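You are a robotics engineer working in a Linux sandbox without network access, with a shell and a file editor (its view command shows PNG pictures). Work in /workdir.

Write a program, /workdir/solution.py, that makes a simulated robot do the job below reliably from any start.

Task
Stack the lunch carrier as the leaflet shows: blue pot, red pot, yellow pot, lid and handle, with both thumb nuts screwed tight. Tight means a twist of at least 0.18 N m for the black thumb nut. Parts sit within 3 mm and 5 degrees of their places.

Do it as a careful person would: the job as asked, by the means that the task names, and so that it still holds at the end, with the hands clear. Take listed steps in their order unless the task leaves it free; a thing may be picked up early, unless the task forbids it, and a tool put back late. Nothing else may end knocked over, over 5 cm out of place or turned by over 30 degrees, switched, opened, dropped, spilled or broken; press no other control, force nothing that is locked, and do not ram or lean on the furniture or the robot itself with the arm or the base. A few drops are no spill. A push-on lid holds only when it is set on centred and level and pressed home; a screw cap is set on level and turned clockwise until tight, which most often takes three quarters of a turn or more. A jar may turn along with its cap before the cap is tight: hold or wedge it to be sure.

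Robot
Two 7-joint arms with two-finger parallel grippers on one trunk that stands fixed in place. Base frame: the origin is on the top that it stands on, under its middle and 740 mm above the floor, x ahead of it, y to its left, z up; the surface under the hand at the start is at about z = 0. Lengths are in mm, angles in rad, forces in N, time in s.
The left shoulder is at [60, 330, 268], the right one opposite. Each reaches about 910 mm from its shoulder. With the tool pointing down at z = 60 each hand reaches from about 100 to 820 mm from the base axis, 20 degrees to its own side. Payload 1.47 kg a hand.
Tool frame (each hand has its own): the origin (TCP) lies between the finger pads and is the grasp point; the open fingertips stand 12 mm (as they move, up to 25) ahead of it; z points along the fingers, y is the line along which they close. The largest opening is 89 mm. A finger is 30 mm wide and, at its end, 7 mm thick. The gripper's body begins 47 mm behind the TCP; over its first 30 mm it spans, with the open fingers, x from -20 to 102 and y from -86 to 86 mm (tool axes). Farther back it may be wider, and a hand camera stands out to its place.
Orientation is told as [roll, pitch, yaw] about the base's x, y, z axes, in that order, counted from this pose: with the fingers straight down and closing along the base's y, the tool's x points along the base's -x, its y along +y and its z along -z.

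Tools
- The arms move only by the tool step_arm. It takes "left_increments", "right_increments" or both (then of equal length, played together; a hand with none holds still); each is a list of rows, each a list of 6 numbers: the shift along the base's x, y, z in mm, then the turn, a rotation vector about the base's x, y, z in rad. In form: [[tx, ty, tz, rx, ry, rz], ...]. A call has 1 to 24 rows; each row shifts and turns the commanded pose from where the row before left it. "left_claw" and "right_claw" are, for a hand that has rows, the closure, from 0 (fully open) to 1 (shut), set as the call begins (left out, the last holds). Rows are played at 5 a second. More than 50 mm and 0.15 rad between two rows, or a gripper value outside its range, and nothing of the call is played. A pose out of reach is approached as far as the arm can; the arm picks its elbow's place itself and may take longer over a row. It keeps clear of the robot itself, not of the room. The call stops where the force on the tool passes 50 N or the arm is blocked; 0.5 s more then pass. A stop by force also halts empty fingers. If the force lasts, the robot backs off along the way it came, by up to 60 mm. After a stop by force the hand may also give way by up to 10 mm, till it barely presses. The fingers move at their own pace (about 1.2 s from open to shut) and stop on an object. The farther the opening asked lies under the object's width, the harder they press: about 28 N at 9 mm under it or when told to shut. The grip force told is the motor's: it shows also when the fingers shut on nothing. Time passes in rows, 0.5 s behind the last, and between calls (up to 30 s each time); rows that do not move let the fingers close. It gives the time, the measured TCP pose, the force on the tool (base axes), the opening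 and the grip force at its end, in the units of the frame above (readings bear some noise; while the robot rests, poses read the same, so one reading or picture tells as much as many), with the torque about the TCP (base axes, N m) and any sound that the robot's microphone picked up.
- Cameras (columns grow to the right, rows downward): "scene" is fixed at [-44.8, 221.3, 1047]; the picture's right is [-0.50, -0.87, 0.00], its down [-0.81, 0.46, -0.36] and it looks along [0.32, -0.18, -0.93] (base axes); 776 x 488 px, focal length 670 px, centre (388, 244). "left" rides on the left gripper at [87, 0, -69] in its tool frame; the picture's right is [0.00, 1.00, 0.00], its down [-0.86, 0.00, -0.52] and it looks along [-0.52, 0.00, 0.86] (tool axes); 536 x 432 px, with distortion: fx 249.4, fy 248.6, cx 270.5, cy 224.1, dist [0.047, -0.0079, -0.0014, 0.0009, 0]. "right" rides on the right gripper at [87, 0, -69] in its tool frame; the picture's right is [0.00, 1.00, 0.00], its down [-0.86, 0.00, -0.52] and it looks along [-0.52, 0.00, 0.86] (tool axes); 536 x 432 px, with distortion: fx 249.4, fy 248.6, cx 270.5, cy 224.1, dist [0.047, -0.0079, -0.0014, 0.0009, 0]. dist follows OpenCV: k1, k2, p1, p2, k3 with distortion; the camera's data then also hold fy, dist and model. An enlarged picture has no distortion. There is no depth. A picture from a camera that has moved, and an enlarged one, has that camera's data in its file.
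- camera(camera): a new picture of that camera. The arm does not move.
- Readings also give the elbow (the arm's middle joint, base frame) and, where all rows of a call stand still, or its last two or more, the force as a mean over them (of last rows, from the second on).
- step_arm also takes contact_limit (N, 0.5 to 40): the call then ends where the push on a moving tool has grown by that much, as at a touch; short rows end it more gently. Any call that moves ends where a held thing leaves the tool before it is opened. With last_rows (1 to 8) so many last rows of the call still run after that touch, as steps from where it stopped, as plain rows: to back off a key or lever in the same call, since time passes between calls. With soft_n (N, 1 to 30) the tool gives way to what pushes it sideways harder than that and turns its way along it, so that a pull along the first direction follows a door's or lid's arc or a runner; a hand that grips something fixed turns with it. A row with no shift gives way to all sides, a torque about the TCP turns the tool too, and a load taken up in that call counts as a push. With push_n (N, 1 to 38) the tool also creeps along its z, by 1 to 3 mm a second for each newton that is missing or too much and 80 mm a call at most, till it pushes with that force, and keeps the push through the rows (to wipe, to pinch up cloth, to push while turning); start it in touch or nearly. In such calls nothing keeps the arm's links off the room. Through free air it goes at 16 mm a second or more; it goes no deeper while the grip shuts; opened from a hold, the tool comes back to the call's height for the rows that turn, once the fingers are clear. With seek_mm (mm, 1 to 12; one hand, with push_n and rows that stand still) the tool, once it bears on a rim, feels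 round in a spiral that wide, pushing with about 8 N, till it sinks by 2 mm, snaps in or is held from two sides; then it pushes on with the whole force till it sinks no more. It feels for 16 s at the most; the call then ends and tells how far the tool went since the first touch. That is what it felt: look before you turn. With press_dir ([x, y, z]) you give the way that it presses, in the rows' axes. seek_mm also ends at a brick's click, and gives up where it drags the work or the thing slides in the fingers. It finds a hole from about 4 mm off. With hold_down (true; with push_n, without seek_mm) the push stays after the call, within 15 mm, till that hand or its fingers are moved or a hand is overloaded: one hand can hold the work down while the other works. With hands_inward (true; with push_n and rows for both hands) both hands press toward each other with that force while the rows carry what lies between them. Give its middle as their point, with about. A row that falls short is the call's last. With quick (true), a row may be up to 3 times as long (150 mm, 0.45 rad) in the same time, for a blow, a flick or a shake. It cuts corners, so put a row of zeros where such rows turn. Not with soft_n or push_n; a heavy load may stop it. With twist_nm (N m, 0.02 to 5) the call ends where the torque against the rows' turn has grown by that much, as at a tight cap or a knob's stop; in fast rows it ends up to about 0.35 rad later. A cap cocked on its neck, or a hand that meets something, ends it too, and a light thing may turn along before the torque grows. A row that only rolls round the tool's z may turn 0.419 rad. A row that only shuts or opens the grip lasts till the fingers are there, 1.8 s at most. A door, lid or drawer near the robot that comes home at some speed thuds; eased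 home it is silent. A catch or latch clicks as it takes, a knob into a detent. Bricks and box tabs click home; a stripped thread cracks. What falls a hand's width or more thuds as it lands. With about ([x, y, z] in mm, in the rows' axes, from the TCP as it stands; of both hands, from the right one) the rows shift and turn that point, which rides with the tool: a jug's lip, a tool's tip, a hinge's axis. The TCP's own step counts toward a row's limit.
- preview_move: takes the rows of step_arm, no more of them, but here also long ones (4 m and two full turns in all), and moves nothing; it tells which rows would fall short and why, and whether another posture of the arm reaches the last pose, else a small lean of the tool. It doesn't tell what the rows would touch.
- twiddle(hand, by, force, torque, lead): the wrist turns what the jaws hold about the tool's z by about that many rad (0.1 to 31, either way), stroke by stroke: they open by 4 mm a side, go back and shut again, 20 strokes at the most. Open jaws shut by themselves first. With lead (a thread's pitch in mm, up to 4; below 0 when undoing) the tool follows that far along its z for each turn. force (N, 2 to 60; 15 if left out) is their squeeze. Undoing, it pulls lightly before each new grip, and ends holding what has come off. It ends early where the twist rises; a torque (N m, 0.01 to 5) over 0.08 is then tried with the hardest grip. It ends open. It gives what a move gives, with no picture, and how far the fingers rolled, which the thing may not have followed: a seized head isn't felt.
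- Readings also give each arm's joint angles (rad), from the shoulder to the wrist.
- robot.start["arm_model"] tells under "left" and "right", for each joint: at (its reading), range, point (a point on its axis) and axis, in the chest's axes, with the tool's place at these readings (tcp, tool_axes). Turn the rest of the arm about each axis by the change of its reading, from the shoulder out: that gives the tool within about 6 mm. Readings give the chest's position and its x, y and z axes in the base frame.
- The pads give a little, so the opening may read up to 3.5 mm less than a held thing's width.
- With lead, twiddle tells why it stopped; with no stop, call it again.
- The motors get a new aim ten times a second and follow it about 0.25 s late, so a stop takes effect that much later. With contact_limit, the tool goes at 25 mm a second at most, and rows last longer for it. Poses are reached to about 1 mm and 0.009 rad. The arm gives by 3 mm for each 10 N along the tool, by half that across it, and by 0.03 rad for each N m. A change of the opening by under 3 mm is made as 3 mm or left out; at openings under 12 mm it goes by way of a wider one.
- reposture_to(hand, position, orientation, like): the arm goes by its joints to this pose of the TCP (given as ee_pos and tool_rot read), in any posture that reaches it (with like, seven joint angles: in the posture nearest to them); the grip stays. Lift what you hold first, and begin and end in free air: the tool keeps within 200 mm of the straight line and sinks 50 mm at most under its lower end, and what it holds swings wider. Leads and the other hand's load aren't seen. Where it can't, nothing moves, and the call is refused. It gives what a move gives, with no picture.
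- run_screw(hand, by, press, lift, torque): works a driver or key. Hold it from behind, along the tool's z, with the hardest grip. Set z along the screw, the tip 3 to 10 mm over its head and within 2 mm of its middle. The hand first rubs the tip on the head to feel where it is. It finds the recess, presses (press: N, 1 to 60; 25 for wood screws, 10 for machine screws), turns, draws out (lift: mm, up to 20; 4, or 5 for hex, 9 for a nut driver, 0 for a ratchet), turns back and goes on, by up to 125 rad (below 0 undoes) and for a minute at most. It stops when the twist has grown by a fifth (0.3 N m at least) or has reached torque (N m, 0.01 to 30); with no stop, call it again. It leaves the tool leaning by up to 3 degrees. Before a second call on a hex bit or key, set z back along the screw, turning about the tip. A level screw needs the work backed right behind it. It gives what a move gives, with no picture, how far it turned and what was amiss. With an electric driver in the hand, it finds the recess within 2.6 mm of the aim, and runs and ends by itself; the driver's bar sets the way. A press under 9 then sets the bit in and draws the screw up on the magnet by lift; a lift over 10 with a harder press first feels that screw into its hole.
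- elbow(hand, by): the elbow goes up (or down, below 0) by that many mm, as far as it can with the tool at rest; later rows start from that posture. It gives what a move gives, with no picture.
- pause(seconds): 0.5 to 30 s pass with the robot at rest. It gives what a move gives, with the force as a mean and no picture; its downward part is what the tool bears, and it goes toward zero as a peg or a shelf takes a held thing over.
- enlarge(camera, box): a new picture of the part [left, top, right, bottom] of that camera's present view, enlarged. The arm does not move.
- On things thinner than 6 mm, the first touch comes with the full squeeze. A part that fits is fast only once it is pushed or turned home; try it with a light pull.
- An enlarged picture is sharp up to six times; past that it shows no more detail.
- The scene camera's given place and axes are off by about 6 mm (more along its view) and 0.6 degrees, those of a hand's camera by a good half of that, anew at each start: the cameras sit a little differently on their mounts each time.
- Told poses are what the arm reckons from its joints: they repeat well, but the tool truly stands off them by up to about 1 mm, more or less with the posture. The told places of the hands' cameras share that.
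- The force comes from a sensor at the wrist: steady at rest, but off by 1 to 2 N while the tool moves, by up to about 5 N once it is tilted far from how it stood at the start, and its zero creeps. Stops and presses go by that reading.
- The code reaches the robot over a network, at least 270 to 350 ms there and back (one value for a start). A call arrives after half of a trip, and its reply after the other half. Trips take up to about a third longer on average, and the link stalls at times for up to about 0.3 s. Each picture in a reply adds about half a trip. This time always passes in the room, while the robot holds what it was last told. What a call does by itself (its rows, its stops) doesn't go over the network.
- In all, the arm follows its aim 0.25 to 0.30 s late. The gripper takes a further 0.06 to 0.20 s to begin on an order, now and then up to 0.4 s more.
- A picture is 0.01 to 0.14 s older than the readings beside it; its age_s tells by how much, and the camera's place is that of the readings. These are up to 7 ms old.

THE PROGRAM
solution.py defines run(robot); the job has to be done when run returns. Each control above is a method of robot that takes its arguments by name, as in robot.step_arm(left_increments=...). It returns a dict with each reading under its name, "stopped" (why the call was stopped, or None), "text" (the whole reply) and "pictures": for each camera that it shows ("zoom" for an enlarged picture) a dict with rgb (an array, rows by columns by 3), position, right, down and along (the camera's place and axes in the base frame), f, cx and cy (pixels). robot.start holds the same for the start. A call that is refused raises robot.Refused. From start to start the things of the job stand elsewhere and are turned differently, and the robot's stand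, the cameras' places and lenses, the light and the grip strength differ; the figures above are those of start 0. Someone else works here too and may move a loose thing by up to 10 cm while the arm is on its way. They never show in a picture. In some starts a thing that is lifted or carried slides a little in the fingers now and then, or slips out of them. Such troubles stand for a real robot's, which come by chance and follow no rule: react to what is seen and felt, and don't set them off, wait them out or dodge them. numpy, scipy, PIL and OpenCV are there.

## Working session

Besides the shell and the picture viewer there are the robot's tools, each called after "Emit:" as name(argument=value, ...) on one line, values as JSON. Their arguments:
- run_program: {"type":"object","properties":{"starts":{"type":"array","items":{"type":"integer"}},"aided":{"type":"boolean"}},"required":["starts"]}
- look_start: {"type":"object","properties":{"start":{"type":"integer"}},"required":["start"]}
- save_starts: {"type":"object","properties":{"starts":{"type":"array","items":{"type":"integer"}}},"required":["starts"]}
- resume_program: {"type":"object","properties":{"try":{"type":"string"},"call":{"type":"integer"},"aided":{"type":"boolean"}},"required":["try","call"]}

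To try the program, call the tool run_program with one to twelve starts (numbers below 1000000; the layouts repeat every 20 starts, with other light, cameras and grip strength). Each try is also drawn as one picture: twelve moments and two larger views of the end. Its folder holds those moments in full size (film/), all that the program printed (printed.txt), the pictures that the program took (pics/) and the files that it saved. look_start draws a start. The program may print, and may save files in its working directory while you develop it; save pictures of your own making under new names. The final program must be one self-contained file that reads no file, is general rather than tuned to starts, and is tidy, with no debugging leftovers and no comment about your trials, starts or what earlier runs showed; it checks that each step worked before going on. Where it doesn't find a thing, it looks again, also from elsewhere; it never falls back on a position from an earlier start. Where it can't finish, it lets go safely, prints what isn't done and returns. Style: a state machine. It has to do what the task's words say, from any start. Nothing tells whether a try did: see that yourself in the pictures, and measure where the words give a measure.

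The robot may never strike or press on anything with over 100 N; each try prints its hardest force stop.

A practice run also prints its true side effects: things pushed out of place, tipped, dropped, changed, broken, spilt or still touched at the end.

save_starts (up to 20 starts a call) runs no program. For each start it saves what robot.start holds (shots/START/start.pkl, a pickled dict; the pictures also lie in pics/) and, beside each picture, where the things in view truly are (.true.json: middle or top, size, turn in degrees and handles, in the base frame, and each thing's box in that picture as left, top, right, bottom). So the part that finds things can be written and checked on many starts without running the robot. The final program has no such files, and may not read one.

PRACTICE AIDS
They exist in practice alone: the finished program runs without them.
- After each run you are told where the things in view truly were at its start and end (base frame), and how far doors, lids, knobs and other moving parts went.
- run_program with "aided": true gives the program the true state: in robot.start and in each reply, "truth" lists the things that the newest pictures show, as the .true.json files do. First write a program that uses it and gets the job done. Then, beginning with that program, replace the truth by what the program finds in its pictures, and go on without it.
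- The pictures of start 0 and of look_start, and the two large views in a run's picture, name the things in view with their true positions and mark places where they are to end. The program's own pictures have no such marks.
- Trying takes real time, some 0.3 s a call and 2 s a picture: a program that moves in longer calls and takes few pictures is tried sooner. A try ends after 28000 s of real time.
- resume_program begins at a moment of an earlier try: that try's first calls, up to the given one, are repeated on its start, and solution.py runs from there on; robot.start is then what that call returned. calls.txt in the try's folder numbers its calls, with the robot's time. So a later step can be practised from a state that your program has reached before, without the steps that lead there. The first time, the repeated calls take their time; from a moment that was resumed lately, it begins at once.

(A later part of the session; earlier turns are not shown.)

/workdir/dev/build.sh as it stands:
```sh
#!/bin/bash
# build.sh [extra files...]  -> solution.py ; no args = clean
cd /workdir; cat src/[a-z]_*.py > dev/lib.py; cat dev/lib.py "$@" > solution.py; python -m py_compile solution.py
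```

```bash
cd /workdir && sed -n 331,640p src/f_job.py; cat dev/debug.py; cat dev/x_drop.py; cat tmp/ed.py
```

```text
            return self.calibrate
        self.go(*arm.way_in(self.place @ self.grasp.pose), opening=self.grasp.opening)
        seen = self.examine()
        if seen is None:
            raise Setback("it is not where it was")
        as_planned = seen.kind is self.kind and length(increment(self.place, seen.pose) / ([12] * 3 + [0.3] * 3)) < 1
        self.kind, self.place = seen
        if not as_planned:
            return self.retry(self.approach)
        return self.pick if self.grasp.opening else self.slide

    def slide(self):
        """Press on a nut that the fingers can't get round, and draw it out into the open."""
        arm, goal, obstacles = self.arm, self.place @ self.grasp.pose, self.obstacles()

        def merit(shift):
            path = np.vstack([apply(rigid(*part * shift) @ self.place, NUT.edges[:, :3]) for part in (0.3, 0.6, 1)])
            return min(15, clearance(path, obstacles)) - length(path[-1, :2] - np.mean(SHARED_SPOTS, 0)) / 20

        shift = max((apply(rigid(rz=yaw), (55, 0, 0)) for yaw in ALL_ROUND), key=merit)
        goal = rigid(*-0.09 * shift) @ goal
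        self.go(rigid(z=12) @ goal)
        arm.move(rigid(z=-6) @ goal, step=1.5, contact_limit=3)
        arm.move(rigid(*shift) @ arm.pose, step=4, push_n=4, press_dir=DOWN)
        arm.move(rigid(z=20) @ arm.pose, step=8)
        arm.move(arm.withdrawn())
        self.seen["nut"], self.failed_grasps = [Sighting(self.kind, rigid(*shift) @ self.place)], []
        return self.retry(self.search)

    def pick(self):
        arm, goal = self.arm, self.place @ self.grasp.pose
        self.failed_grasps.append(goal)
        self.go(behind(goal, 28))
        arm.move(goal, step=3, contact_limit=3)
        if length(increment(arm.pose, goal)[:3]) > 3:
            raise Setback("the fingers met something")
        arm.grip(0)
        if not arm.holds(self.kind.width):
            raise Setback("the fingers missed it")
        self.failed_grasps.pop()
        self.held = inverse(arm.pose) @ self.place
        holes = self.holes_on_rods(self.place)
        if len(holes):
            pivot = holes.mean(0)
            self.go(pinned(levelled(self.place), pivot, apply(self.place, pivot)) @ inverse(self.held), step=2)
        if len(holes) == 2:
            return self.lower
        *lift, clear = arm.way_out(arm.pose)
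        self.go(*lift, step=8)
        if self.upright:
            self.measure_hold()
        if self.part.kind is NUTS or not self.upright:
            self.go(clear)
        return self.aim if self.upright else self.put_down

    def put_down(self):
        """Set the part down to take it anew: where it stood, or on a free spot that both hands reach."""
        arm, name, release = self.arm, self.part.name, self.release()
        obstacles = [*self.obstacles(), (self.place, self.kind.shape.solids)]
        outline = self.part.kind.shape.edges[:, :3] * (1, 1, 0)
        spots = sorted((rigid(x, y, TRAY_FLOOR, rz=yaw) for x, y in SHARED_SPOTS for yaw in ALL_ROUND[::3]),
                       key=lambda spot: self.cost(spot @ release, self.kind.width + 14, obstacles)
                       + max(0.0, 45 - clearance(apply(spot, outline), obstacles)))
        if self.kind in (POTS, LIDS) and self.serves(arm):
            spots[:0] = [self.seen[name][0].pose @ rigid(rz=yaw) for yaw in HALF_TURNS]
        self.place = next((spot for spot in spots[:30] if arm.reaches(*self.way_down(spot), spot @ release)), spots[0])
        self.set_down()
        self.seen[name] = [Sighting(self.kind, self.place)]
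        return self.retry(self.approach if self.upright else self.search)

    # States: stacking it

    def aim(self):
        """Measure the rods and the held part with the same camera, and bring them into line."""
        arm, views, carrier = self.arm, [], carrier_shape(self.stacked)
        if not (self.serves(arm) and self.holds_well()):
            return self.put_down
        arm.straighten(may_tip=self.kind is NUTS)
        self.seat = self.best_seat(self.held)[1]
        for pose in self.beside_seat():
            self.go(*arm.route(pose, self.clear_height()))
            views.append(self.past_load(self.look_at(FRAME, self.frame, 15)))
        if not arm.holds(self.kind.width):
            raise Setback("it has slipped out of the fingers")
        fit = self.measure_carrier(carrier, views, 5)
        if min(assess(carrier, [view], fit.pose).score for view in views) < 0.3:
            return self.seek_carrier
        self.frame = fit.pose
        self.go(*arm.route(self.over_seat(35), 0))
        self.measure_hold()
        if not self.holds_well():
            return self.put_down
        views.append(self.past_load(self.look_at(FRAME, self.frame, 15)))
        if assess(carrier, views[-1:], self.frame, tolerance=1.0).score < 0.2:
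            raise Setback("the carrier is not where it was")
        shape, blockers = FRAME, [(self.frame @ part.seat, part.kind.shape.solids) for part in self.stacked]
        if self.kind is LIDS:
            shape, blockers = carrier, []
        self.frame = self.measure_carrier(shape, views, 1.5, blockers).pose
        for _ in range(3):
            self.go(self.over_seat(8), step=10)
            slid = self.measure_hold()
            if not self.holds_well():
                return self.put_down
            if slid < 2 or self.kind in (LIDS, NUTS):
                break
        arm.home_in(self.over_seat(8))
        return self.start_nut if self.kind is NUTS else self.lower if self.kind is LIDS else self.thread

    def seek_carrier(self):
        """Look round with a free hand for a carrier that has been moved."""
        worker, (x, y) = self.arm, self.frame[:2, 3]
        scout = next(arm for arm in self.arms.values() if (arm is worker) == (self.held is None))
        for ahead, left in ((0, 0), (-70, 70), (-70, -70), (70, 0)):
            if self.sight_carrier(self.view_from(Lookout(scout.name, x + ahead, y + left, 0.0))):
                break
        self.use(worker)
        raise Setback("the carrier is not where it was")

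    def thread(self):
        """Ease the part's two holes over the rods' tips."""
        if not self.arm.move(self.over_seat(-6), step=1.5, contact_limit=3):
            raise Setback("it met a rod's tip")
        return self.lower

    def lower(self):
        """Let the part down till it bears, and see that it is in its seat."""
        arm = self.arm
        for _ in range(4):
            goal = self.frame @ self.seat @ inverse(self.held)
            arm.move(at_height(goal, arm.pose[2, 3] + 1), step=2)
            if arm.pose[2, 3] < goal[2, 3] + 12 or arm.move(rigid(z=10) @ goal, step=5, contact_limit=5):
                arm.move(rigid(z=-6) @ goal, step=1.5, contact_limit=4)
            self.measure_hold()
            if self.is_seated(arm.pose @ self.held):
                self.let_go()
                return self.inspect
        raise Setback("it does not go down into its seat")

    def inspect(self):
        """With the hand clear, see whether the part is in its seat."""
        arm, shape = self.arm, self.kind.shape
        guess = self.frame @ self.seat
        arm.move(*arm.route(arm.viewpoint(apply(guess, shape.centre), yaw_of(arm.pose @ FINGERS_DOWN), 0.2,
                                          340 - guess[2, 3]), 0), opening=WIDEST)
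        view = self.look_at(shape, guess, 20)
        fit = track(shape, view, guess)
        if name_of(self.kind, view, fit) != self.part.name:
            raise Setback("it is not on the carrier")
        if self.is_seated(fit.pose):
            return self.advance
        self.place = fit.pose
        return self.retry(self.approach)

    def advance(self):
        self.stacked.append(self.part)
        self.setbacks = self.strokes = 0
        self.seat, self.failed_grasps, self.borne = None, [], 0.0
        if len(self.stacked) == len(PARTS):
            self.arm.park()
            print("The carrier is stacked and both nuts are tight.")
            return None
        self.kind = self.part.kind
        return self.inspect_nut if self.part is PARTS[-1] else self.search

    # States: the nuts

    def nut_is_on_rod(self):
        nut = self.arm.pose @ self.held
        return self.kind is NUTS and nut[2, 3] < ROD_TOP - 2.5 and apart(nut, self.frame @ self.part.seat) < 20

    def start_nut(self):
        """Slip the nut over the rod's tip, down to where its thread begins."""
        arm = self.arm
        for limit in (3, 7):
            if (arm.pose @ self.held)[2, 3] > ROD_TOP - 5:
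                arm.move(self.over_seat(-12), step=1.5, contact_limit=limit)
        if (arm.pose @ self.held)[2, 3] > ROD_TOP - 1.5:
            arm.play([STILL] * 3, push_n=5, seek_mm=3, press_dir=DOWN)
        self.measure_hold()
        if not self.nut_is_on_rod():
            raise Setback("it did not go onto the rod")
        self.held, self.place = None, levelled(arm.pose @ self.held)
        arm.grip(NUT_CLEAR)
        self.seat = self.part.seat @ rigid(rz=yaw_of(inverse(self.frame) @ arm.pose @ FINGERS_DOWN))
        return self.screw

    def round_nut(self, turn=0.0):
        """The tool's pose round the nut on its rod, with the fingers either side of the handle."""
        return tool_pose(apply(self.place, [0, 0, NUT_GRIP]), yaw_of(self.frame @ self.seat) + turn)

    def follow_nut(self):
        nut = self.measure_nut(3)
        x, y = (nut if apart(nut, self.place) > 1.5 else self.place)[:2, 3]
        self.place = rigid(x, y, nut[2, 3], rz=yaw_of(nut))
        if self.strokes > MOST_STROKES:
            raise Setback("it does not run down its thread")

    def screw(self):
        """Run the nut down by one turn, or till it begins to bear."""
        arm = self.arm
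        self.follow_nut()
        self.go(self.round_nut(STROKE / 2), step=3)
        for _ in range(round(math.tau / STROKE)):
            self.strokes += 1
            if not arm.roll(STROKE, 5, opening=0, twist_nm=0.15):
                arm.grip(NUT_CLEAR)
                return self.tighten
            arm.roll(-STROKE, 3, opening=NUT_CLEAR)
        self.place = rigid(z=-THREAD_PITCH) @ self.place
        return self.screw

    def tighten(self):
        """Take the nut between its lobes and turn on in shrinking steps, till three readings show the twist."""
        arm, goal = self.arm, self.part.twist
        self.follow_nut()
        self.strokes += 1
        swing = (yaw_of(self.place) - yaw_of(self.frame @ self.seat)) % LOBE
        self.go(self.round_nut(swing), step=3)
        rest, twists, strained, step, self.borne = arm.twist, [0.0] * 2, 0.0, 0.02, 0.0
        arm.grip(0)
        while self.borne < goal and strained < 0.3:
            if swing < -STROKE / 2:
                arm.grip(NUT_CLEAR)
                return self.tighten if self.borne > SNUG / 2 else self.screw
            arm.roll(step, 2)
            twists.append(arm.twist - rest)
            self.borne = sorted(twists)[-3]
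            swing, strained = swing - step, strained + step * (twists[-1] > TIGHT_ENOUGH)
            step = float(np.interp(twists[-1] - goal, [-0.16, -0.06, 0, 0.04], [0.15, 0.1, 0.05, 0.015]))
        self.let_go()
        return self.inspect_nut

    def inspect_nut(self):
        """With the hand clear, see how the nut sits and if the carrier has turned along with it."""
        self.place = self.frame @ self.part.seat
        arm = self.use(self.arm if self.serves(self.arm) else self.hands_for(self.place)[0])
        self.seat = self.best_seat(inverse(tool_pose((0, 0, NUT_GRIP), 0)))[1]
        self.go(*arm.route(arm.drawn_in(behind(self.round_nut(), 90)), 250), opening=WIDEST)
        carrier = carrier_shape(self.stacked)
        view = self.look_at(carrier, self.frame, 25)
        guesses = [self.place @ rigid(rz=-turn) @ inverse(self.part.seat) for turn in np.arange(0, 0.5, 0.03)]
        guess = max(guesses, key=lambda pose: assess(carrier, [view], pose, tolerance=1.5).score)
        fit = self.measure_carrier(carrier, [view], 5, guess=guess)
        if fit.score < 0.3:
            return self.seek_carrier
        turned_along = wrap(yaw_of(self.frame) - yaw_of(fit.pose)) > 0.15
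        self.frame = fit.pose
        self.place = self.frame @ self.part.seat @ rigid(z=3)
        self.place = self.measure_nut(4)
        if self.borne < min(self.part.twist, TIGHT_ENOUGH if turned_along else TIGHT):
            return self.take_nut
        if self.place[2, 3] > self.part.seat[2, 3] + 3:
            raise Setback("it is stuck above the handle")
        return self.advance

    def take_nut(self):
        """Bring the open fingers down round the nut on its rod."""
        self.go(behind(self.round_nut(), 22), opening=NUT_CLEAR)
        self.place = self.measure_nut(2)
        self.arm.home_in(behind(self.round_nut(), 22))
        self.go(self.round_nut(), step=3, contact_limit=3)
        return self.tighten

    # States: after a setback

    def recover(self):
        """Lift what is still held and aim it anew; else let go and see where the part is."""
        arm = self.arm
        if self.held is not None and arm.holds(self.kind.width) and not self.nut_is_on_rod():
            upward = arm.drawn_in(at_height(arm.pose, max(arm.pose[2, 3], self.clear_height())))
            arm.move(upward if self.kind in (POTS, LIDS, HANDLES) else arm.withdrawn(), step=8)
            if not self.upright:
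                return self.put_down
            self.measure_hold()
            return self.aim
        self.let_go()
        arm.straighten(may_tip=True)
        self.kind, self.borne = self.part.kind, 0.0
        return self.search if self.seat is None else self.inspect_once

    def inspect_once(self):
        """See whether the part is on the carrier; if not, it has to be sought again."""
        try:
            return self.inspect_nut() if self.kind is NUTS else self.inspect()
        except Setback:
            return self.search

    def give_up(self):
        """Set down what is held, clear the hands and tell what is left to do."""
        print("Not done:", ", ".join(part.name for part in PARTS[len(self.stacked):]))
        with suppress(Setback):
            if self.held is not None and self.arm.holds(self.kind.width):
                self.set_down()
        if self.held is not None and self.arm.holds(self.kind.width):
            self.arm.move(at_height(self.arm.pose, 0), step=3, contact_limit=3)
        self.let_go()
        self.arm.park()
        return None


def run(robot):
    Job(robot).run()


# ---- dev only
import pickle, os, builtins
def dp(*a): open('dbg.txt','a').write(' '.join(map(str,a))+'\n')
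def print(*a): dp('>>',*a); builtins.print(*a)
import time; T0=time.time()
np.set_printoptions(precision=1, suppress=True, linewidth=200)
TRUTH, LAST, DBG = {}, {}, dict(n=0, draw=True, verbose=1, keep=('HANDLE','NUT'))
def _tr(name):
    key={'lid':'lid','handle':'handle','nut':'nut','frame':'frame'}.get(name,name.split()[0])
    return [t for t in TRUTH.get('now',[]) if key in t['name']]
def _ts(name): return ' '.join('%s/%d/t%s'%([int(c) for c in t['centre']],t['yaw'],t['tilt']) for t in _tr(name)).replace(', ',',')
def _ps(p): return '-' if p is None else '%s/%.1f/t%.1f'%(p[:3,3],math.degrees(yaw_of(p)),math.degrees(tilt_of(p)))
_vi=View.__init__
def _vinit(self,picture,camera,blockers=()): _vi(self,picture,camera,blockers); self.pic=picture
View.__init__=_vinit
_measure=measure
def measure(shape,views,guess,spread,blockers=(),tries=4):
    fit=_measure(shape,views,guess,spread,blockers,tries)
    if tries>1:
        nm=[k for k in ('POT','LID','HANDLE','NUT','FRAME','NUT_ON_HEAD','TOPPLED_HANDLE') if globals()[k] is shape]; nm=nm[0] if nm else 'carrier'
        DBG['n']+=1
        if DBG['verbose']>0: dp('   m%d %s %s sc %.2f n %d'%(DBG['n'],nm,_ps(fit.pose),fit.score,fit.shown),[round(float(assess(shape,[v],fit.pose,blockers).score),2) for v in views] if len(views)>1 else '',_ts(nm.lower()) if nm in('HANDLE','LID','NUT') and TRUTH else '')
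        if nm in DBG.get('keep',()): pickle.dump(dict(views=[dict(pic=v.pic,cam=v.camera,block=v.blockers) for v in views],guess=guess,spread=spread,blockers=blockers,fit=tuple(fit),truth=TRUTH.get('now'),r={k:v for k,v in LAST.get('arm',{}).items() if k not in('pictures','truth')}),open('m%03d_%s.pkl'%(DBG['n'],nm),'wb'))
        if DBG['draw']:
            ims=[]
            for v in views:
                im=np.clip(v.rgb,0,255).astype(np.uint8)[:,:,::-1].copy()
                for u,w in v.pixels(v.outline(shape,fit.pose,blockers)[1]): cv2.circle(im,(int(u*16),int(w*16)),14,(0,255,0),-1,cv2.LINE_AA,4)
                ims.append(im)
            cv2.imwrite('m%03d_%s.jpg'%(DBG['n'],nm),np.hstack(ims))
    return fit
def _wrap(robot):
    for meth in ('step_arm','enlarge','twiddle','pause','reposture_to','elbow'):
        def mk(f,meth):
            def g(**k):
                r=f(**k)
                if r.get('truth'): TRUTH['now']=r['truth']
                LAST['r']=r
                if meth!='enlarge':
                    h=k.get('hand') or ('left' if 'left_increments' in k else 'right')
                    open('log.txt','a').write('%.1f %s %s n%d %s | %s %s F%s T%s op%.1f q3 %.2f q7 %.2f %s\n'%(r['t'],meth,h[0],len(k.get(h+'_increments',())),{a:(round(b,2) if isinstance(b,float) else b) for a,b in k.items() if 'incr' not in a},r[h+'_ee_pos'],r[h+'_tool_rot'],r[h+'_force'],r[h+'_ft_torque'],r[h+'_opening'],r[h+'_joint angles'][2],r[h+'_joint angles'][6],r['stopped'] or ''))
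                    extra=set(r)-LAST.setdefault('keys',set(r))
                    extra={e for e in extra if not e.startswith(('stops so far','stopped in','strokes','fingers rolled','truth','pictures')) and 'mean force' not in e and 'joints allow' not in e}
                    if extra: dp('   extra',{e:r[e] for e in extra})
                    open('text.txt','a').write(r['text']+'\n\n')
                if meth=='step_arm': LAST.setdefault('tw',[]).append(r[('left' if 'left_increments' in k else 'right')+'_ft_torque'][2])
                if 't' in r: LAST['t']=r['t']; LAST['arm']=r
                if meth!='enlarge' and (r['stopped'] or meth=='twiddle'):
                    h=k.get('hand') or ('left' if 'left_increments' in k else 'right')
                    dp('   !',meth,str(r['stopped'])[:60],r[h+'_ee_pos'],r[h+'_force'],r[h+'_opening'])
                return r
            return g
        setattr(robot,meth,mk(getattr(robot,meth),meth))
_STATES=[k for k in ('search','calibrate','approach','pick','aim','thread','lower','screw','start_nut','tighten','inspect','put_down','seek_carrier','recover','finish','give_up','inspect_nut','slide','take_nut') if hasattr(Job,k)]
def _kn(k): return [n for n,v in globals().items() if v is k and n.isupper()][0]
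def _mk(name,f):
    def g(self,*a):
        if DBG['verbose']>=0: dp('%.0fs %s %s'%(LAST.get('t',0),name,PARTS[min(len(self.stacked),7)].name),'' if self.upright else _kn(self.kind))
        keep=dict(stacked=len(self.stacked),seen={n:[(_kn(k),p) for k,p in v] for n,v in self.seen.items()},fixtures=self.fixtures,kind=_kn(self.kind),frame=self.frame,place=self.place,held=self.held,grasp=self.grasp,seat=self.seat,hand=self.arm.name,arms={n:(m.mount_error,m.camera_shift,m.calibrated) for n,m in self.arms.items()})
        keep['grasp']=self.grasp and tuple(self.grasp); pickle.dump(keep,open('state_%04d_%s.pkl'%(LAST.get('t',0),name),'wb'))
        LAST['tw']=[]
        try: return f(self,*a)
        finally:
            if name in('tighten','screw'): dp('   tw',' '.join('%d'%round(100*t) for t in LAST['tw']))
            if DBG['verbose']>0 and TRUTH and name in('aim','approach','inspect','inspect_nut'): dp('   true frame',_ts('frame'),'part',_ts(PARTS[min(len(self.stacked),7)].name))
    g.__name__=name
    return g
for k in _STATES: setattr(Job,k,_mk(k,getattr(Job,k)))
_na=nut_at
def nut_at(view,place):
    old=dict(DBG); DBG.update(verbose=0,draw=False,keep=()); r=_na(view,place); DBG.update(verbose=old['verbose'],draw=old['draw'],keep=old['keep'])
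    cv2.imwrite('m%03d_nutat.jpg'%DBG['n'],np.clip(view.rgb,0,255).astype(np.uint8)[:,:,::-1])
    dp('   m%d nut_at'%DBG['n'],place[:2,3],r and (_kn(r.kind)+' '+_ps(r.pose)+' %.2f'%assess(r.kind.shape,[view],r.pose).score)); return r
_bg=Job.best_grasp
def _bg2(self):
    g=_bg(self)
    if g: dp('   grasp',self.arm.name,'open',g.opening,'lean %.2f'%numbers(rigid(rz=-yaw_of(g.pose@FINGERS_DOWN))@g.pose@FINGERS_DOWN)[4],'yaw %.2f'%yaw_of(self.place@g.pose@FINGERS_DOWN),'tip' if g.release is not None else '')
    return g
Job.best_grasp=_bg2
_mh=Job.measure_hold
def _mh2(self,*a):
    old=self.held; r=_mh(self,*a); d=increment(old,self.held)
    if DBG['verbose']>0 or length(d[:3])>1.5: dp('   slid',d*[1,1,1,57.3,57.3,57.3],'held',self.held[:3,3],'open',self.arm.opening)
    return r
Job.measure_hold=_mh2
def resumed(robot,folder,t,name='*'):
    import glob
    start=pickle.load(open('/workdir/runs/%s/start.pkl'%folder,'rb')); now=robot.start
    robot.start={**start,**{k:v for k,v in now.items() if k.startswith(('left_','right_'))}}
    _wrap(robot); job=Job(robot); restore(job,min(sorted(glob.glob('/workdir/runs/%s/state_*_%s.pkl'%(folder,name))),key=lambda p:abs(int(p.split('state_')[1][:4])-t))); return job
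def restore(job,path):
    k=pickle.load(open(path,'rb')); job.stacked=PARTS[:k['stacked']]; job.arm=job.arms[k['hand']]
    for n in('frame','place','held','grasp','seat'): setattr(job,n,k.get(n))
    if 'kind' in k: job.kind=globals()[k['kind']]; job.fixtures=k['fixtures']; job.seen={n:[Sighting(globals()[a],p) for a,p in v] for n,v in k['seen'].items()}
    else:
        job.kind=job.part.kind; K={p.name:p.kind for p in PARTS}; job.seen={n:[Sighting(K[n],p) for p in v] for n,v in k['seen'].items() if n in K}
        job.fixtures={f:(k['seen'][n][0],S) for f,n,S in (('tray','tray',TRAY_RIM),('pegs','handle',HANDLE_PEGS)) if n in k['seen']}
    job.grasp=job.grasp and Grasp(*job.grasp)
    for n,(a,b,c) in k['arms'].items(): m=job.arms[n]; m.mount_error,m.camera_shift,m.calibrated=a,b,c
_run=run
def run(robot):
    pickle.dump(robot.start,open('start.pkl','wb')); _wrap(robot); _run(robot); dp('real %.0f s, cpu %.0f s'%(time.time()-T0,time.process_time()))

# practice only: let go of some parts in mid-carry to exercise the recovery
_pick=Job.pick; DROP={}
def _pick2(self):
    if not DROP:
        rnd=np.random.default_rng(int(abs(sum(self.robot.start['left_ee_pos']))*10)+int(self.robot.start['pictures']['left']['rgb'].sum()))
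        DROP.update(rnd=rnd,todo={4,5,6}|({3} if rnd.random()<0.5 else set())); dp('drops',DROP['todo'])
    nxt=_pick(self); n=len(self.stacked); rnd=DROP['rnd']; arm=self.arm
    if n in DROP['todo'] and self.upright and self.held is not None:
        DROP['todo'].discard(n)
        up=arm.drawn_in(at_height(arm.pose,rnd.uniform(90,290)))
        arm.move(up,step=20)
        if up[2,3]>250:
            to=rigid(*(self.frame-up)[:2,3]*rnd.uniform(0,0.4))@up
            arm.move(to,step=20)
        dp('   DROP at',arm.pose[:3,3]); arm.grip(self.kind.width+6); arm.grip(0); arm.picture(WIDE_BOX)
        raise Setback('dropped on purpose')
    return nxt
_pick2.__name__='pick'; Job.pick=_pick2
_sv=Job.survey
def _sv2(self,lookout):
    r=_sv(self,lookout)
    if len(self.stacked)>=3: dp('   survey',tuple(lookout)[:3],'found',[_kn(k)+_ps(p) for k,p in r or ()],'true',_ts(self.part.name))
    return r
Job.survey=_sv2
def sub(path,old,new,count=1):
    s=open('/workdir/src/'+path).read()
    assert s.count(old)==count,(path,old[:60],s.count(old))
    open('/workdir/src/'+path,'w').write(s.replace(old,new))
```

```bash
cd /workdir && dev/build.sh dev/debug.py dev/x_drop.py
```

```text
(no output)
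```

Emit:
run_program(starts=[24,33,35,21,25,29], aided=true)

```text
start 24: the program ran to its end; ended at 2302 s after 951 calls; force stops 1, the hardest at 66 N; side effects: vianda nut on the floor; picture: runs/031_start24/film.png
truly, at the start (base frame, mm): lunch carrier frame middle [387.0, 158.0, 88.0], turned 27.0 degrees; blue lunch pot middle [426.0, 410.0, 27.0], turned -95.0 degrees; red lunch pot middle [430.0, -101.0, 27.0], turned -87.0 degrees; yellow lunch pot middle [281.0, 423.0, 27.0], turned -95.0 degrees; white lunch pot lid middle [281.0, -81.0, 21.0], turned -87.0 degrees; carrying handle middle [384.0, -232.0, 41.0], turned 3.0 degrees; black thumb nut middle [285.0, -199.0, 13.0], turned -85.0 degrees; black thumb nut middle [196.0, -211.0, 8.0], turned -134.0 degrees; brown parts tray middle [359.0, -135.0, 9.0], turned -87.0 degrees; lunch carrier leaflet middle [632.0, 128.0, 133.0], turned -90.0 degrees; brown parts tray middle [354.0, 417.0, 7.0], turned -95.0 degrees
truly, at the end (base frame, mm): lunch carrier frame middle [389.0, 160.0, 88.0], turned 26.0 degrees; blue lunch pot middle [390.0, 159.0, 28.0], turned -154.0 degrees; red lunch pot middle [390.0, 160.0, 68.0], turned -154.0 degrees; yellow lunch pot middle [389.0, 160.0, 108.0], turned 26.0 degrees; white lunch pot lid middle [389.0, 160.0, 140.0], turned -70.0 degrees; carrying handle middle [390.0, 160.0, 162.0], turned 26.0 degrees; black thumb nut middle [-285.0, -24.0, -732.0], turned -69.0 degrees; brown parts tray middle [354.0, 417.0, 7.0], turned -95.0 degrees
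lid: dropped on purpose
handle: dropped on purpose
handle: the hand did not get where it was to go
nut: dropped on purpose
nut: the hand did not get where it was to go
nut: it is not to be seen
nut: the hand did not get where it was to go
nut: the hand did not get where it was to go
nut: the hand did not get where it was to go
nut: the hand did not get where it was to go
nut: the hand did not get where it was to go
nut: the hand did not get where it was to go
nut: it is not to be seen
nut: the hand did not get where it was to go
nut: it is not to be seen
nut: the hand did not get where it was to go
Not done: nut, nut

start 33: the program ran to its end; ended at 1328 s after 608 calls; force stops 0; side effects: none; picture: runs/031_start33/film.png
truly, at the start (base frame, mm): lunch carrier frame middle [351.0, 151.0, 88.0], turned -6.0 degrees; blue lunch pot middle [427.0, 403.0, 27.0], turned -85.0 degrees; red lunch pot middle [443.0, -85.0, 27.0], turned -90.0 degrees; yellow lunch pot middle [281.0, 391.0, 27.0], turned -85.0 degrees; white lunch pot lid middle [295.0, -57.0, 21.0], turned -90.0 degrees; carrying handle middle [390.0, -213.0, 41.0], turned 0.0 degrees; black thumb nut middle [154.0, -154.0, 8.0], turned -79.0 degrees; brown parts tray middle [370.0, -115.0, 9.0], turned -90.0 degrees; lunch carrier leaflet middle [635.0, 145.0, 133.0], turned -90.0 degrees; brown parts tray middle [354.0, 397.0, 7.0], turned -85.0 degrees
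truly, at the end (base frame, mm): lunch carrier frame middle [351.0, 147.0, 88.0], turned -14.0 degrees; blue lunch pot middle [351.0, 146.0, 28.0], turned 166.0 degrees; red lunch pot middle [350.0, 147.0, 68.0], turned -14.0 degrees; yellow lunch pot middle [351.0, 147.0, 108.0], turned 166.0 degrees; white lunch pot lid middle [351.0, 146.0, 140.0], turned -92.0 degrees; carrying handle middle [351.0, 147.0, 162.0], turned 166.0 degrees; black thumb nut middle [279.0, 164.0, 169.0], turned -174.0 degrees; black thumb nut middle [423.0, 130.0, 170.0], turned 96.0 degrees; brown parts tray middle [354.0, 397.0, 7.0], turned -85.0 degrees
handle: dropped on purpose
nut: dropped on purpose
nut: it is not where it was
nut: dropped on purpose
The carrier is stacked and both nuts are tight.

start 35: the program ran to its end; ended at 1263 s after 598 calls; force stops 0; side effects: none; picture: runs/031_start35/film.png
truly, at the start (base frame, mm): lunch carrier frame middle [421.0, 153.0, 88.0], turned -53.0 degrees; blue lunch pot middle [431.0, 414.0, 27.0], turned -94.0 degrees; red lunch pot middle [443.0, -85.0, 27.0], turned -90.0 degrees; yellow lunch pot middle [275.0, 483.0, 27.0], turned 112.0 degrees; white lunch pot lid middle [295.0, -57.0, 21.0], turned -90.0 degrees; carrying handle middle [390.0, -213.0, 41.0], turned 0.0 degrees; black thumb nut middle [181.0, -230.0, 8.0], turned -162.0 degrees; black thumb nut middle [179.0, -112.0, 8.0], turned -168.0 degrees; brown parts tray middle [370.0, -115.0, 9.0], turned -90.0 degrees; lunch carrier leaflet middle [635.0, 145.0, 133.0], turned -90.0 degrees; brown parts tray middle [358.0, 419.0, 7.0], turned -94.0 degrees
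truly, at the end (base frame, mm): lunch carrier frame middle [417.0, 152.0, 88.0], turned -57.0 degrees; blue lunch pot middle [418.0, 151.0, 28.0], turned -57.0 degrees; red lunch pot middle [418.0, 152.0, 68.0], turned -57.0 degrees; yellow lunch pot middle [418.0, 151.0, 108.0], turned 123.0 degrees; white lunch pot lid middle [418.0, 152.0, 140.0], turned -87.0 degrees; carrying handle middle [417.0, 152.0, 162.0], turned 123.0 degrees; black thumb nut middle [458.0, 90.0, 170.0], turned 80.0 degrees; black thumb nut middle [377.0, 214.0, 170.0], turned -165.0 degrees; brown parts tray middle [358.0, 419.0, 7.0], turned -94.0 degrees
handle: dropped on purpose
nut: dropped on purpose
nut: dropped on purpose
The carrier is stacked and both nuts are tight.

start 21: the program ran to its end; ended at 1392 s after 637 calls; force stops 0; side effects: none; picture: runs/031_start21/film.png
truly, at the start (base frame, mm): lunch carrier frame middle [400.0, 204.0, 88.0], turned 168.0 degrees; blue lunch pot middle [429.0, 459.0, 27.0], turned -85.0 degrees; red lunch pot middle [443.0, -35.0, 27.0], turned -90.0 degrees; yellow lunch pot middle [284.0, 447.0, 27.0], turned -85.0 degrees; white lunch pot lid middle [295.0, -7.0, 21.0], turned -90.0 degrees; carrying handle middle [390.0, -163.0, 41.0], turned 0.0 degrees; black thumb nut middle [344.0, -213.0, 8.0], turned -23.0 degrees; black thumb nut middle [130.0, -80.0, 8.0], turned 19.0 degrees; brown parts tray middle [370.0, -65.0, 9.0], turned -90.0 degrees; lunch carrier leaflet middle [635.0, 195.0, 133.0], turned -90.0 degrees; brown parts tray middle [356.0, 453.0, 7.0], turned -85.0 degrees
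truly, at the end (base frame, mm): lunch carrier frame middle [397.0, 207.0, 88.0], turned 163.0 degrees; blue lunch pot middle [397.0, 206.0, 28.0], turned 163.0 degrees; red lunch pot middle [397.0, 207.0, 68.0], turned -16.0 degrees; yellow lunch pot middle [398.0, 206.0, 108.0], turned 163.0 degrees; white lunch pot lid middle [397.0, 206.0, 140.0], turned -82.0 degrees; carrying handle middle [397.0, 207.0, 162.0], turned 163.0 degrees; black thumb nut middle [326.0, 228.0, 169.0], turned 169.0 degrees; black thumb nut middle [468.0, 185.0, 170.0], turned 28.0 degrees; brown parts tray middle [356.0, 453.0, 7.0], turned -85.0 degrees
handle: dropped on purpose
nut: dropped on purpose
nut: dropped on purpose
The carrier is stacked and both nuts are tight.

start 25: the program ran to its end; ended at 1502 s after 1153 calls; force stops 0; side effects: vianda lid was dropped, not set down; vianda handle was dropped, not set down; picture: runs/031_start25/film.png
truly, at the start (base frame, mm): lunch carrier frame middle [414.0, 177.0, 88.0], turned 0.0 degrees; blue lunch pot middle [419.0, 404.0, 27.0], turned -88.0 degrees; red lunch pot middle [431.0, -89.0, 27.0], turned -86.0 degrees; yellow lunch pot middle [274.0, 456.0, 27.0], turned 99.0 degrees; white lunch pot lid middle [281.0, -71.0, 21.0], turned -86.0 degrees; carrying handle middle [387.0, -220.0, 41.0], turned 4.0 degrees; black thumb nut middle [82.0, -115.0, 8.0], turned 163.0 degrees; black thumb nut middle [249.0, -242.0, 13.0], turned -82.0 degrees; brown parts tray middle [360.0, -124.0, 9.0], turned -86.0 degrees; lunch carrier leaflet middle [634.0, 140.0, 133.0], turned -90.0 degrees; brown parts tray middle [346.0, 401.0, 7.0], turned -88.0 degrees
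truly, at the end (base frame, mm): lunch carrier frame middle [416.0, 178.0, 88.0], turned -2.0 degrees; blue lunch pot middle [417.0, 179.0, 28.0], turned 179.0 degrees; red lunch pot middle [416.0, 178.0, 68.0], turned -1.0 degrees; yellow lunch pot middle [417.0, 178.0, 108.0], turned -2.0 degrees; white lunch pot lid middle [416.0, 179.0, 140.0], turned -72.0 degrees; carrying handle middle [416.0, 179.0, 162.0], turned 179.0 degrees; black thumb nut middle [0.0, -63.0, 13.0], turned 111.0 degrees; black thumb nut middle [490.0, 176.0, 169.0], turned -3.0 degrees; brown parts tray middle [346.0, 401.0, 7.0], turned -88.0 degrees
lid: dropped on purpose
handle: dropped on purpose
nut: dropped on purpose
nut: it is out of reach
nut: it is out of reach
nut: it is out of reach
nut: it is out of reach
nut: it is out of reach
nut: it is out of reach
nut: it is out of reach
nut: it is out of reach
nut: it is out of reach
nut: it is out of reach
nut: it is out of reach
nut: it is out of reach
Not done: nut, nut

start 29: the program ran to its end; ended at 1511 s after 682 calls; force stops 0; side effects: vianda handle was dropped, not set down; vianda lid was dropped, not set down; picture: runs/031_start29/film.png
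truly, at the start (base frame, mm): lunch carrier frame middle [339.0, 104.0, 88.0], turned -179.0 degrees; blue lunch pot middle [371.0, 349.0, 27.0], turned -98.0 degrees; red lunch pot middle [393.0, -135.0, 27.0], turned -90.0 degrees; yellow lunch pot middle [226.0, 368.0, 27.0], turned -98.0 degrees; white lunch pot lid middle [245.0, -107.0, 21.0], turned -90.0 degrees; carrying handle middle [340.0, -263.0, 41.0], turned 0.0 degrees; black thumb nut middle [189.0, -274.0, 13.0], turned -116.0 degrees; black thumb nut middle [76.0, -235.0, 8.0], turned -71.0 degrees; lunch carrier leaflet middle [585.0, 95.0, 133.0], turned -90.0 degrees; brown parts tray middle [320.0, -165.0, 9.0], turned -90.0 degrees; brown parts tray middle [299.0, 358.0, 7.0], turned -98.0 degrees
truly, at the end (base frame, mm): lunch carrier frame middle [334.0, 108.0, 88.0], turned 174.0 degrees; blue lunch pot middle [335.0, 109.0, 28.0], turned 174.0 degrees; red lunch pot middle [334.0, 109.0, 68.0], turned -5.0 degrees; yellow lunch pot middle [334.0, 108.0, 108.0], turned 174.0 degrees; white lunch pot lid middle [334.0, 109.0, 140.0], turned -122.0 degrees; carrying handle middle [333.0, 109.0, 162.0], turned 174.0 degrees; black thumb nut middle [407.0, 101.0, 169.0], turned 138.0 degrees; black thumb nut middle [260.0, 116.0, 170.0], turned -135.0 degrees; brown parts tray middle [299.0, 358.0, 7.0], turned -98.0 degrees
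lid: dropped on purpose
handle: dropped on purpose
nut: it is not where it was
nut: dropped on purpose
nut: dropped on purpose
The carrier is stacked and both nuts are tight.
```

```bash
cd /workdir; grep -n -A200 'DROP at' runs/031_start24/dbg.txt | grep -v '^[0-9]*-   m' | sed -n 1,400p | cut -c1-200 | awk '/nut/{f=1} f' | head -150
```

```text
193-580s search nut 
200-   survey ('right', 190, -170) found ['NUTS[ 196.5 -210.3    1.9]/10.8/t0.0', 'NUTS[ 284.6 -198.6    7. ]/25.2/t0.0'] true [285,-199,13]/-85/t0 [196,-211,8]/-134/t0
201-594s approach nut 
202-   grasp right open 0 lean -0.30 yaw -1.49 
204-   true frame [387,158,88]/27/t0 part [285,-199,13]/-85/t0 [196,-211,8]/-134/t0
205-623s slide nut 
206-640s search nut 
213-   survey ('right', 190, -170) found ['NUTS[ 104.4 -173.2   -1.5]/84.7/t0.0', 'NUTS[ 284.7 -198.4    6.7]/169.1/t0.0'] true [285,-199,13]/-85/t0 [104,-174,8]/-132/t0
214-643s approach nut 
215-   grasp right open 36 lean -0.30 yaw -0.83 
217-   true frame [387,158,88]/27/t0 part [285,-199,13]/-85/t0 [104,-174,8]/-132/t0
218-668s pick nut 
220-   slid [-0.5  1.   0.4  0.9 -0.3  1.1] held [ 4.5  0.5 31.2] open 27.5
221:   DROP at [ 99.3 -92.5 273.5]
222-   extra {'heard': 'thud, thud'}
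223-   extra {'heard': 'thud'}
224->> nut: dropped on purpose
225-690s recover nut 
226-695s search nut 
233-   survey ('right', 190, -170) found ['NUTS[ 284.9 -198.1    7.7]/131.5/t0.0'] true [285,-199,13]/-85/t0 [-285,-24,-732]/-69/t180
234-698s approach nut 
235-   grasp right open 36 lean 0.00 yaw -1.48 
237-   true frame [387,158,88]/27/t0 part [285,-199,13]/-85/t0 [-285,-24,-732]/-69/t180
238-725s pick nut 
240-   slid [ 0.7  0.4 -0.1  0.1  2.   0.6] held [ 0.6  0.2 27.9] open 28.2
241-740s aim nut 
242-   true frame [387,158,88]/27/t0 part [285,-200,229]/-85/t0 [-285,-24,-732]/-69/t180
243-740s put_down nut 
244-   ! step_arm stopped in row 18 (right hand): the force on the tool change [280.3, -109.0, 33.9] [0.0, -1.1, 1.5] 28.2
245-760s approach nut 
246-   grasp left open 36 lean 0.00 yaw 1.47 
248-   true frame [387,158,88]/27/t0 part [281,-110,13]/-72/t0 [-285,-24,-732]/-69/t180
249-778s pick nut 
251-   slid [ 0.7 -0.2  0.1  0.   1.9  0.8] held [ 0.9  0.  28.5] open 25.9
252-792s aim nut 
253-   extra {'left hand out of reach, approached as far as the arm can': 'row 1'}
256-   slid [ 0.5 -0.4  0.1  0.1  0.2 -0.1] held [ 1.3 -0.4 28.6] open 25.9
259-   slid [-0.1  0.1 -0.5 -0.1  0.1 -0. ] held [ 1.3 -0.2 28. ] open 25.9
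260-   true frame [387,158,88]/27/t0 part [452,191,192]/51/t2 [-285,-24,-732]/-69/t180
261-814s start_nut nut 
262-   ! step_arm stopped in row 14 (left hand): the force on the tool changed [453.0, 192.1, 197.1] [-0.7, -0.4, -0.5] 25.9
264-   slid [0.2 0.1 0.5 1.5 0.9 0.4] held [ 1.5 -0.2 28.6] open 25.9
265-820s screw nut 
267-   tw -2 0 -2 0 -1 1 -2 -2 -2 -3 -2
268-847s screw nut 
270-   tw -2 -1 -1 1 -1 0 -1 -1 -2 -3 -2
271-873s screw nut 
273-   tw -2 -2 -2 1 -2 -1 -2 -1 -2 0 -3
274-900s screw nut 
276-   tw -2 -3 -2 0 -3 -2 -2 -4 -2 0 -2
277-927s screw nut 
279-   tw -2 -5 -3 -2 -1 1 -3 0 -2 -5 -2
280-953s screw nut 
282-   tw -3 -1 -2 0 -2 -3 -2 0 -2 7 -2
283-978s screw nut 
285-   ! step_arm stopped in row 4 (left hand): the torque grew by the amount  [456.1, 192.5, 191.8] [-0.8, -1.9, -0.2] 25.9
286-   tw -2 -10 -1
287-984s tighten nut 
289-   tw -2 -3 12 7 19 13 -2 -3 -2
290-998s inspect_nut nut 
293-   true frame [389,160,88]/26/t0 part [456,192,169]/23/t0 [-285,-24,-732]/-69/t180
294-1000s search nut 
301-   survey ('right', 380, -140) found [] true [456,192,169]/23/t0 [-285,-24,-732]/-69/t180
308-   survey ('right', 190, -170) found [] true [456,192,169]/23/t0 [-285,-24,-732]/-69/t180
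315-   survey ('left', 370, 150) found [] true [456,192,169]/23/t0 [-285,-24,-732]/-69/t180
322-   survey ('left', 350, 430) found ['NUTS_ON_SIDE[330.7 133.3   1.4]/94.2/t0.0'] true [456,192,169]/23/t0 [-285,-24,-732]/-69/t180
323-1076s approach nut NUTS_ON_SIDE
324-   extra {'right hand out of reach, approached as far as the arm can': 'row 1'}
325-   grasp right open 36 lean -0.30 yaw 0.07 
326-   ! step_arm stopped in row 4 (right hand): the force on the tool changed [305.2, 130.3, 86.1] [-0.4, -1.7, 1.5] 35.8
327-   true frame [389,160,88]/26/t0 part [456,192,169]/23/t0 [-285,-24,-732]/-69/t180
328->> nut: the hand did not get where it was to go
329-1109s recover nut NUTS_ON_SIDE
330-   extra {'right hand out of reach, approached as far as the arm can': 'row 1'}
331-1120s search nut 
338-   survey ('left', 370, 150) found [] true [456,192,169]/23/t0 [-285,-24,-732]/-69/t180
345-   survey ('right', 380, -140) found [] true [456,192,169]/23/t0 [-285,-24,-732]/-69/t180
352-   survey ('left', 350, 430) found [] true [456,192,169]/23/t0 [-285,-24,-732]/-69/t180
359-   survey ('right', 190, -170) found [] true [456,192,169]/23/t0 [-285,-24,-732]/-69/t180
366-   survey ('right', 330, 40) found [] true [456,192,169]/23/t0 [-285,-24,-732]/-69/t180
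373-   survey ('right', 360, -380) found [] true [456,192,169]/23/t0 [-285,-24,-732]/-69/t180
380-   survey ('left', 220, 130) found [] true [456,192,169]/23/t0 [-285,-24,-732]/-69/t180
387-   survey ('left', 330, 600) found [] true [456,192,169]/23/t0 [-285,-24,-732]/-69/t180
388->> nut: it is not to be seen
389-1277s recover nut 
390-   extra {'left hand out of reach, approached as far as the arm can': 'row 1'}
391-1301s search nut 
398-   survey ('left', 370, 150) found [] true [456,192,169]/23/t0 [-285,-24,-732]/-69/t180
405-   survey ('right', 380, -140) found [] true [456,192,169]/23/t0 [-285,-24,-732]/-69/t180
412-   survey ('left', 350, 430) found ['NUTS_ON_SIDE[673.2 299.3   9.3]/-4.3/t0.0'] true [456,192,169]/23/t0 [-285,-24,-732]/-69/t180
413-1354s approach nut NUTS_ON_SIDE
414-   grasp left open 38 lean -0.40 yaw 1.50 tip
415-   ! step_arm stopped in row 14 (left hand): the force on the tool passed  [669.9, 204.5, 260.8] [-2.6, -0.5, 0.4] 43.2
416-   true frame [389,160,88]/26/t0 part [456,192,169]/23/t0 [-285,-24,-732]/-69/t180
417->> nut: the hand did not get where it was to go
418-1377s recover nut NUTS_ON_SIDE
419-1381s search nut 
```

View /workdir/runs/031_start24/film.png

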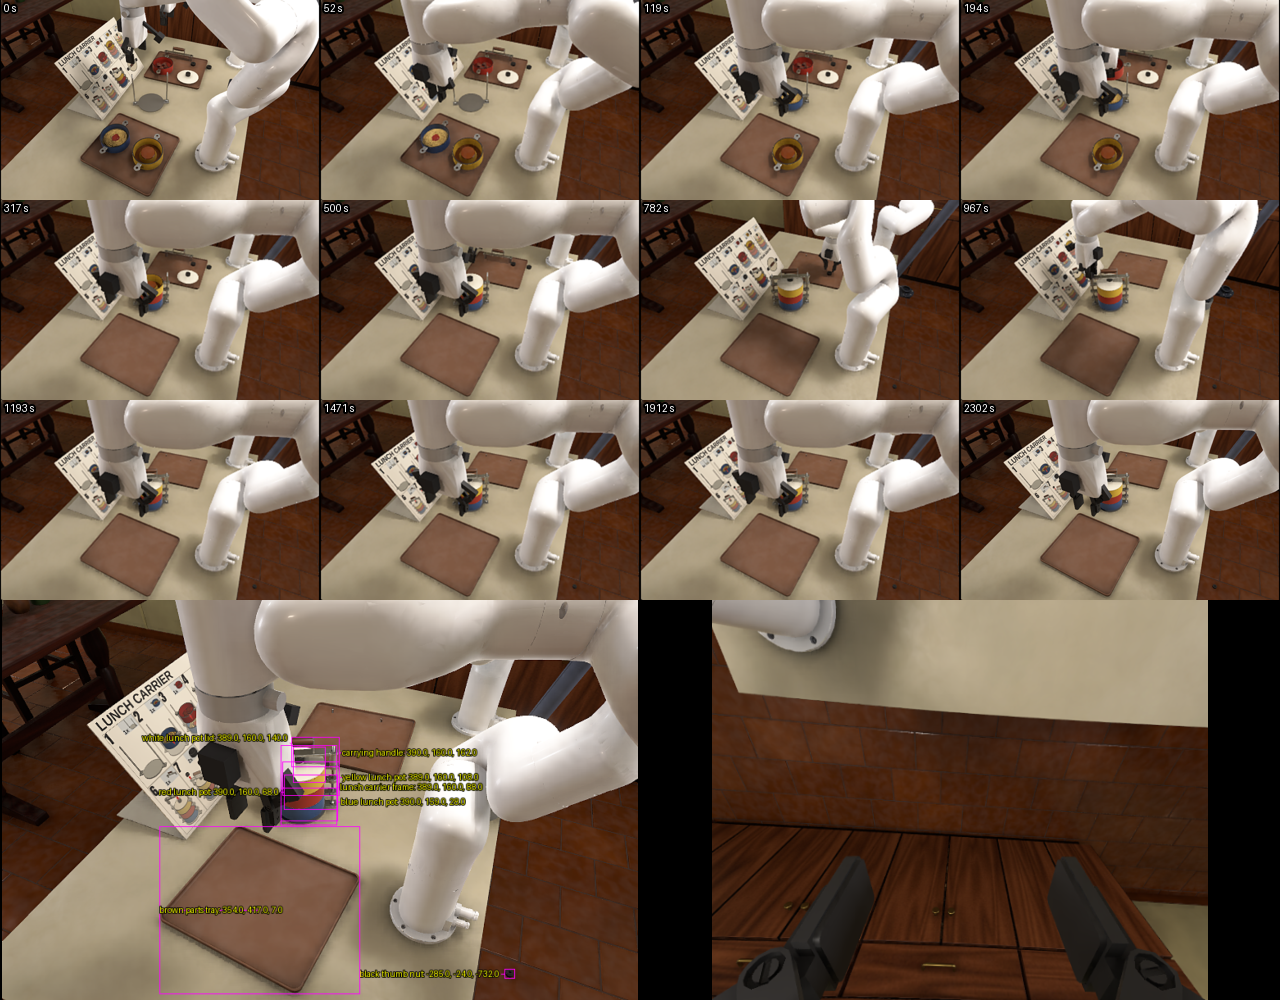

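```bash
cd /workdir && grep -n 'nut_at.*NUTS_ON_SIDE' runs/031_start24/dbg.txt | cut -c1-140; grep -n '! step_arm' runs/031_start24/dbg.txt | tail -12 | cut -c1-170; echo; grep -n 'DROP\|survey\|approach nut\|grasp' runs/031_start25/dbg.txt | tail -32 | cut -c1-170 | head -16; cat dev/mont.py
```

```text
316:   m242 nut_at [330.  133.3] NUTS_ON_SIDE [330.7 133.3   1.4]/94.2/t0.0 0.45
406:   m506 nut_at [665.2 298.3] NUTS_ON_SIDE [673.2 299.3   9.3]/-4.3/t0.0 0.45
428:   m558 nut_at [328.6 135.8] NUTS_ON_SIDE [330.4 134.4   3.2]/94.2/t0.0 0.43
486:   m698 nut_at [709.  217.9] NUTS_ON_SIDE [708.5 205.8   2.2]/3.7/t0.0 0.45
507:   m746 nut_at [329.1 133.4] NUTS_ON_SIDE [327.  134.4   4. ]/-86.0/t0.0 0.43
549:   m866 nut_at [598.9 144.1] NUTS_ON_SIDE [596.9 141.6   1.1]/-112.8/t0.0 0.68
636:   m1130 nut_at [328.8 132.7] NUTS_ON_SIDE [330.6 133.    2.3]/93.7/t0.0 0.44
712:   m1346 nut_at [721.6 220.6] NUTS_ON_SIDE [722.1 208.4   2.8]/-176.5/t0.0 0.51
185:   ! step_arm stopped in row 11 (right hand): the force on the tool change [388.6, 158.2, 195.2] [0.1, -0.3, 1.4] 17.3
244:   ! step_arm stopped in row 18 (right hand): the force on the tool change [280.3, -109.0, 33.9] [0.0, -1.1, 1.5] 28.2
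262:   ! step_arm stopped in row 14 (left hand): the force on the tool changed [453.0, 192.1, 197.1] [-0.7, -0.4, -0.5] 25.9
285:   ! step_arm stopped in row 4 (left hand): the torque grew by the amount  [456.1, 192.5, 191.8] [-0.8, -1.9, -0.2] 25.9
326:   ! step_arm stopped in row 4 (right hand): the force on the tool changed [305.2, 130.3, 86.1] [-0.4, -1.7, 1.5] 35.8
415:   ! step_arm stopped in row 14 (left hand): the force on the tool passed  [669.9, 204.5, 260.8] [-2.6, -0.5, 0.4] 43.2
436:   ! step_arm stopped in row 4 (right hand): the force on the tool changed [306.0, 133.6, 86.4] [-0.1, -1.6, 1.6] 35.8
480:   ! step_arm stopped in row 2 (right hand): the force on the tool changed [635.8, 125.2, 207.0] [0.6, 0.0, 0.5] 38.1
495:   ! step_arm stopped in row 1 (left hand): the force on the tool changed  [655.8, 139.3, 228.5] [-3.4, -0.9, 1.6] 37.8
516:   ! step_arm stopped in row 4 (right hand): the force on the tool changed [303.1, 132.8, 85.6] [0.8, -0.6, 2.1] 35.8
646:   ! step_arm stopped in row 4 (right hand): the force on the tool changed [306.8, 131.9, 86.6] [0.0, -1.1, 2.0] 35.8
721:   ! step_arm stopped in row 1 (left hand): the force on the tool changed  [711.8, 299.4, 233.2] [-1.6, -0.6, 1.3] 38.4

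197:   grasp right open 36 lean 0.00 yaw -1.57 
203:   DROP at [  84.6 -114.7  152.6]
214:   survey ('right', 190, -170) found ['NUTS[ 264.6 -191.1    7.8]/26.9/t0.0', 'NUTS_ON_SIDE[ -1.4 -64.3   4.8]/-68.0/t0.0'] true [0,-63,13]/111/t90 [266,-193,13]/-82/
215:623s approach nut 
216:   grasp right open 36 lean 0.00 yaw -1.63 
226:686s approach nut 
227:   grasp left open 36 lean 0.00 yaw 1.47 
282:   survey ('right', 380, -140) found [] true [0,-63,13]/111/t90 [490,176,169]/-3/t0
289:   survey ('right', 190, -170) found ['NUTS_ON_SIDE[ -2.4 -64.9   3.3]/-68.4/t0.0'] true [0,-63,13]/111/t90 [490,176,169]/-3/t0
290:956s approach nut NUTS_ON_SIDE
302:   survey ('right', 190, -170) found ['NUTS_ON_SIDE[ -1.5 -64.4   4.3]/-68.5/t0.0', 'NUTS_ON_SIDE[0.3 1.3 3.7]/-2.8/t0.0'] true [0,-63,13]/111/t90 [490,176,169]/-3/t0
303:1006s approach nut NUTS_ON_SIDE
314:   survey ('right', 190, -170) found ['NUTS_ON_SIDE[ -1.7 -63.9   3.1]/-68.6/t0.0', 'NUTS_ON_SIDE[414.9 130.6   8.6]/158.2/t0.0'] true [0,-63,13]/111/t90 [490,176,169
315:1048s approach nut NUTS_ON_SIDE
326:   survey ('right', 190, -170) found ['NUTS_ON_SIDE[ -1.4 -65.1   4. ]/-68.5/t0.0'] true [0,-63,13]/111/t90 [490,176,169]/-3/t0
327:1095s approach nut NUTS_ON_SIDE
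import sys,cv2,numpy as np
out,cols,scale=sys.argv[1],int(sys.argv[2]),float(sys.argv[3])
ims=[cv2.imread(f) for f in sys.argv[4:]]
H=max(i.shape[0] for i in ims);W=max(i.shape[1] for i in ims)
t=[]
for f,i in zip(sys.argv[4:],ims):
    c=np.zeros((H,W,3),np.uint8);c[:i.shape[0],:i.shape[1]]=i
    c=cv2.resize(c,None,fx=scale,fy=scale,interpolation=cv2.INTER_AREA if scale<1 else cv2.INTER_CUBIC)
    cv2.putText(c,'/'.join(f.split('/')[1:]).replace('pics/','')[-34:-4],(4,14),0,.45,(0,255,0),1);t.append(c)
while len(t)%cols:t.append(t[0]*0)
cv2.imwrite(out,np.vstack([np.hstack(t[j:j+cols]) for j in range(0,len(t),cols)]))
```

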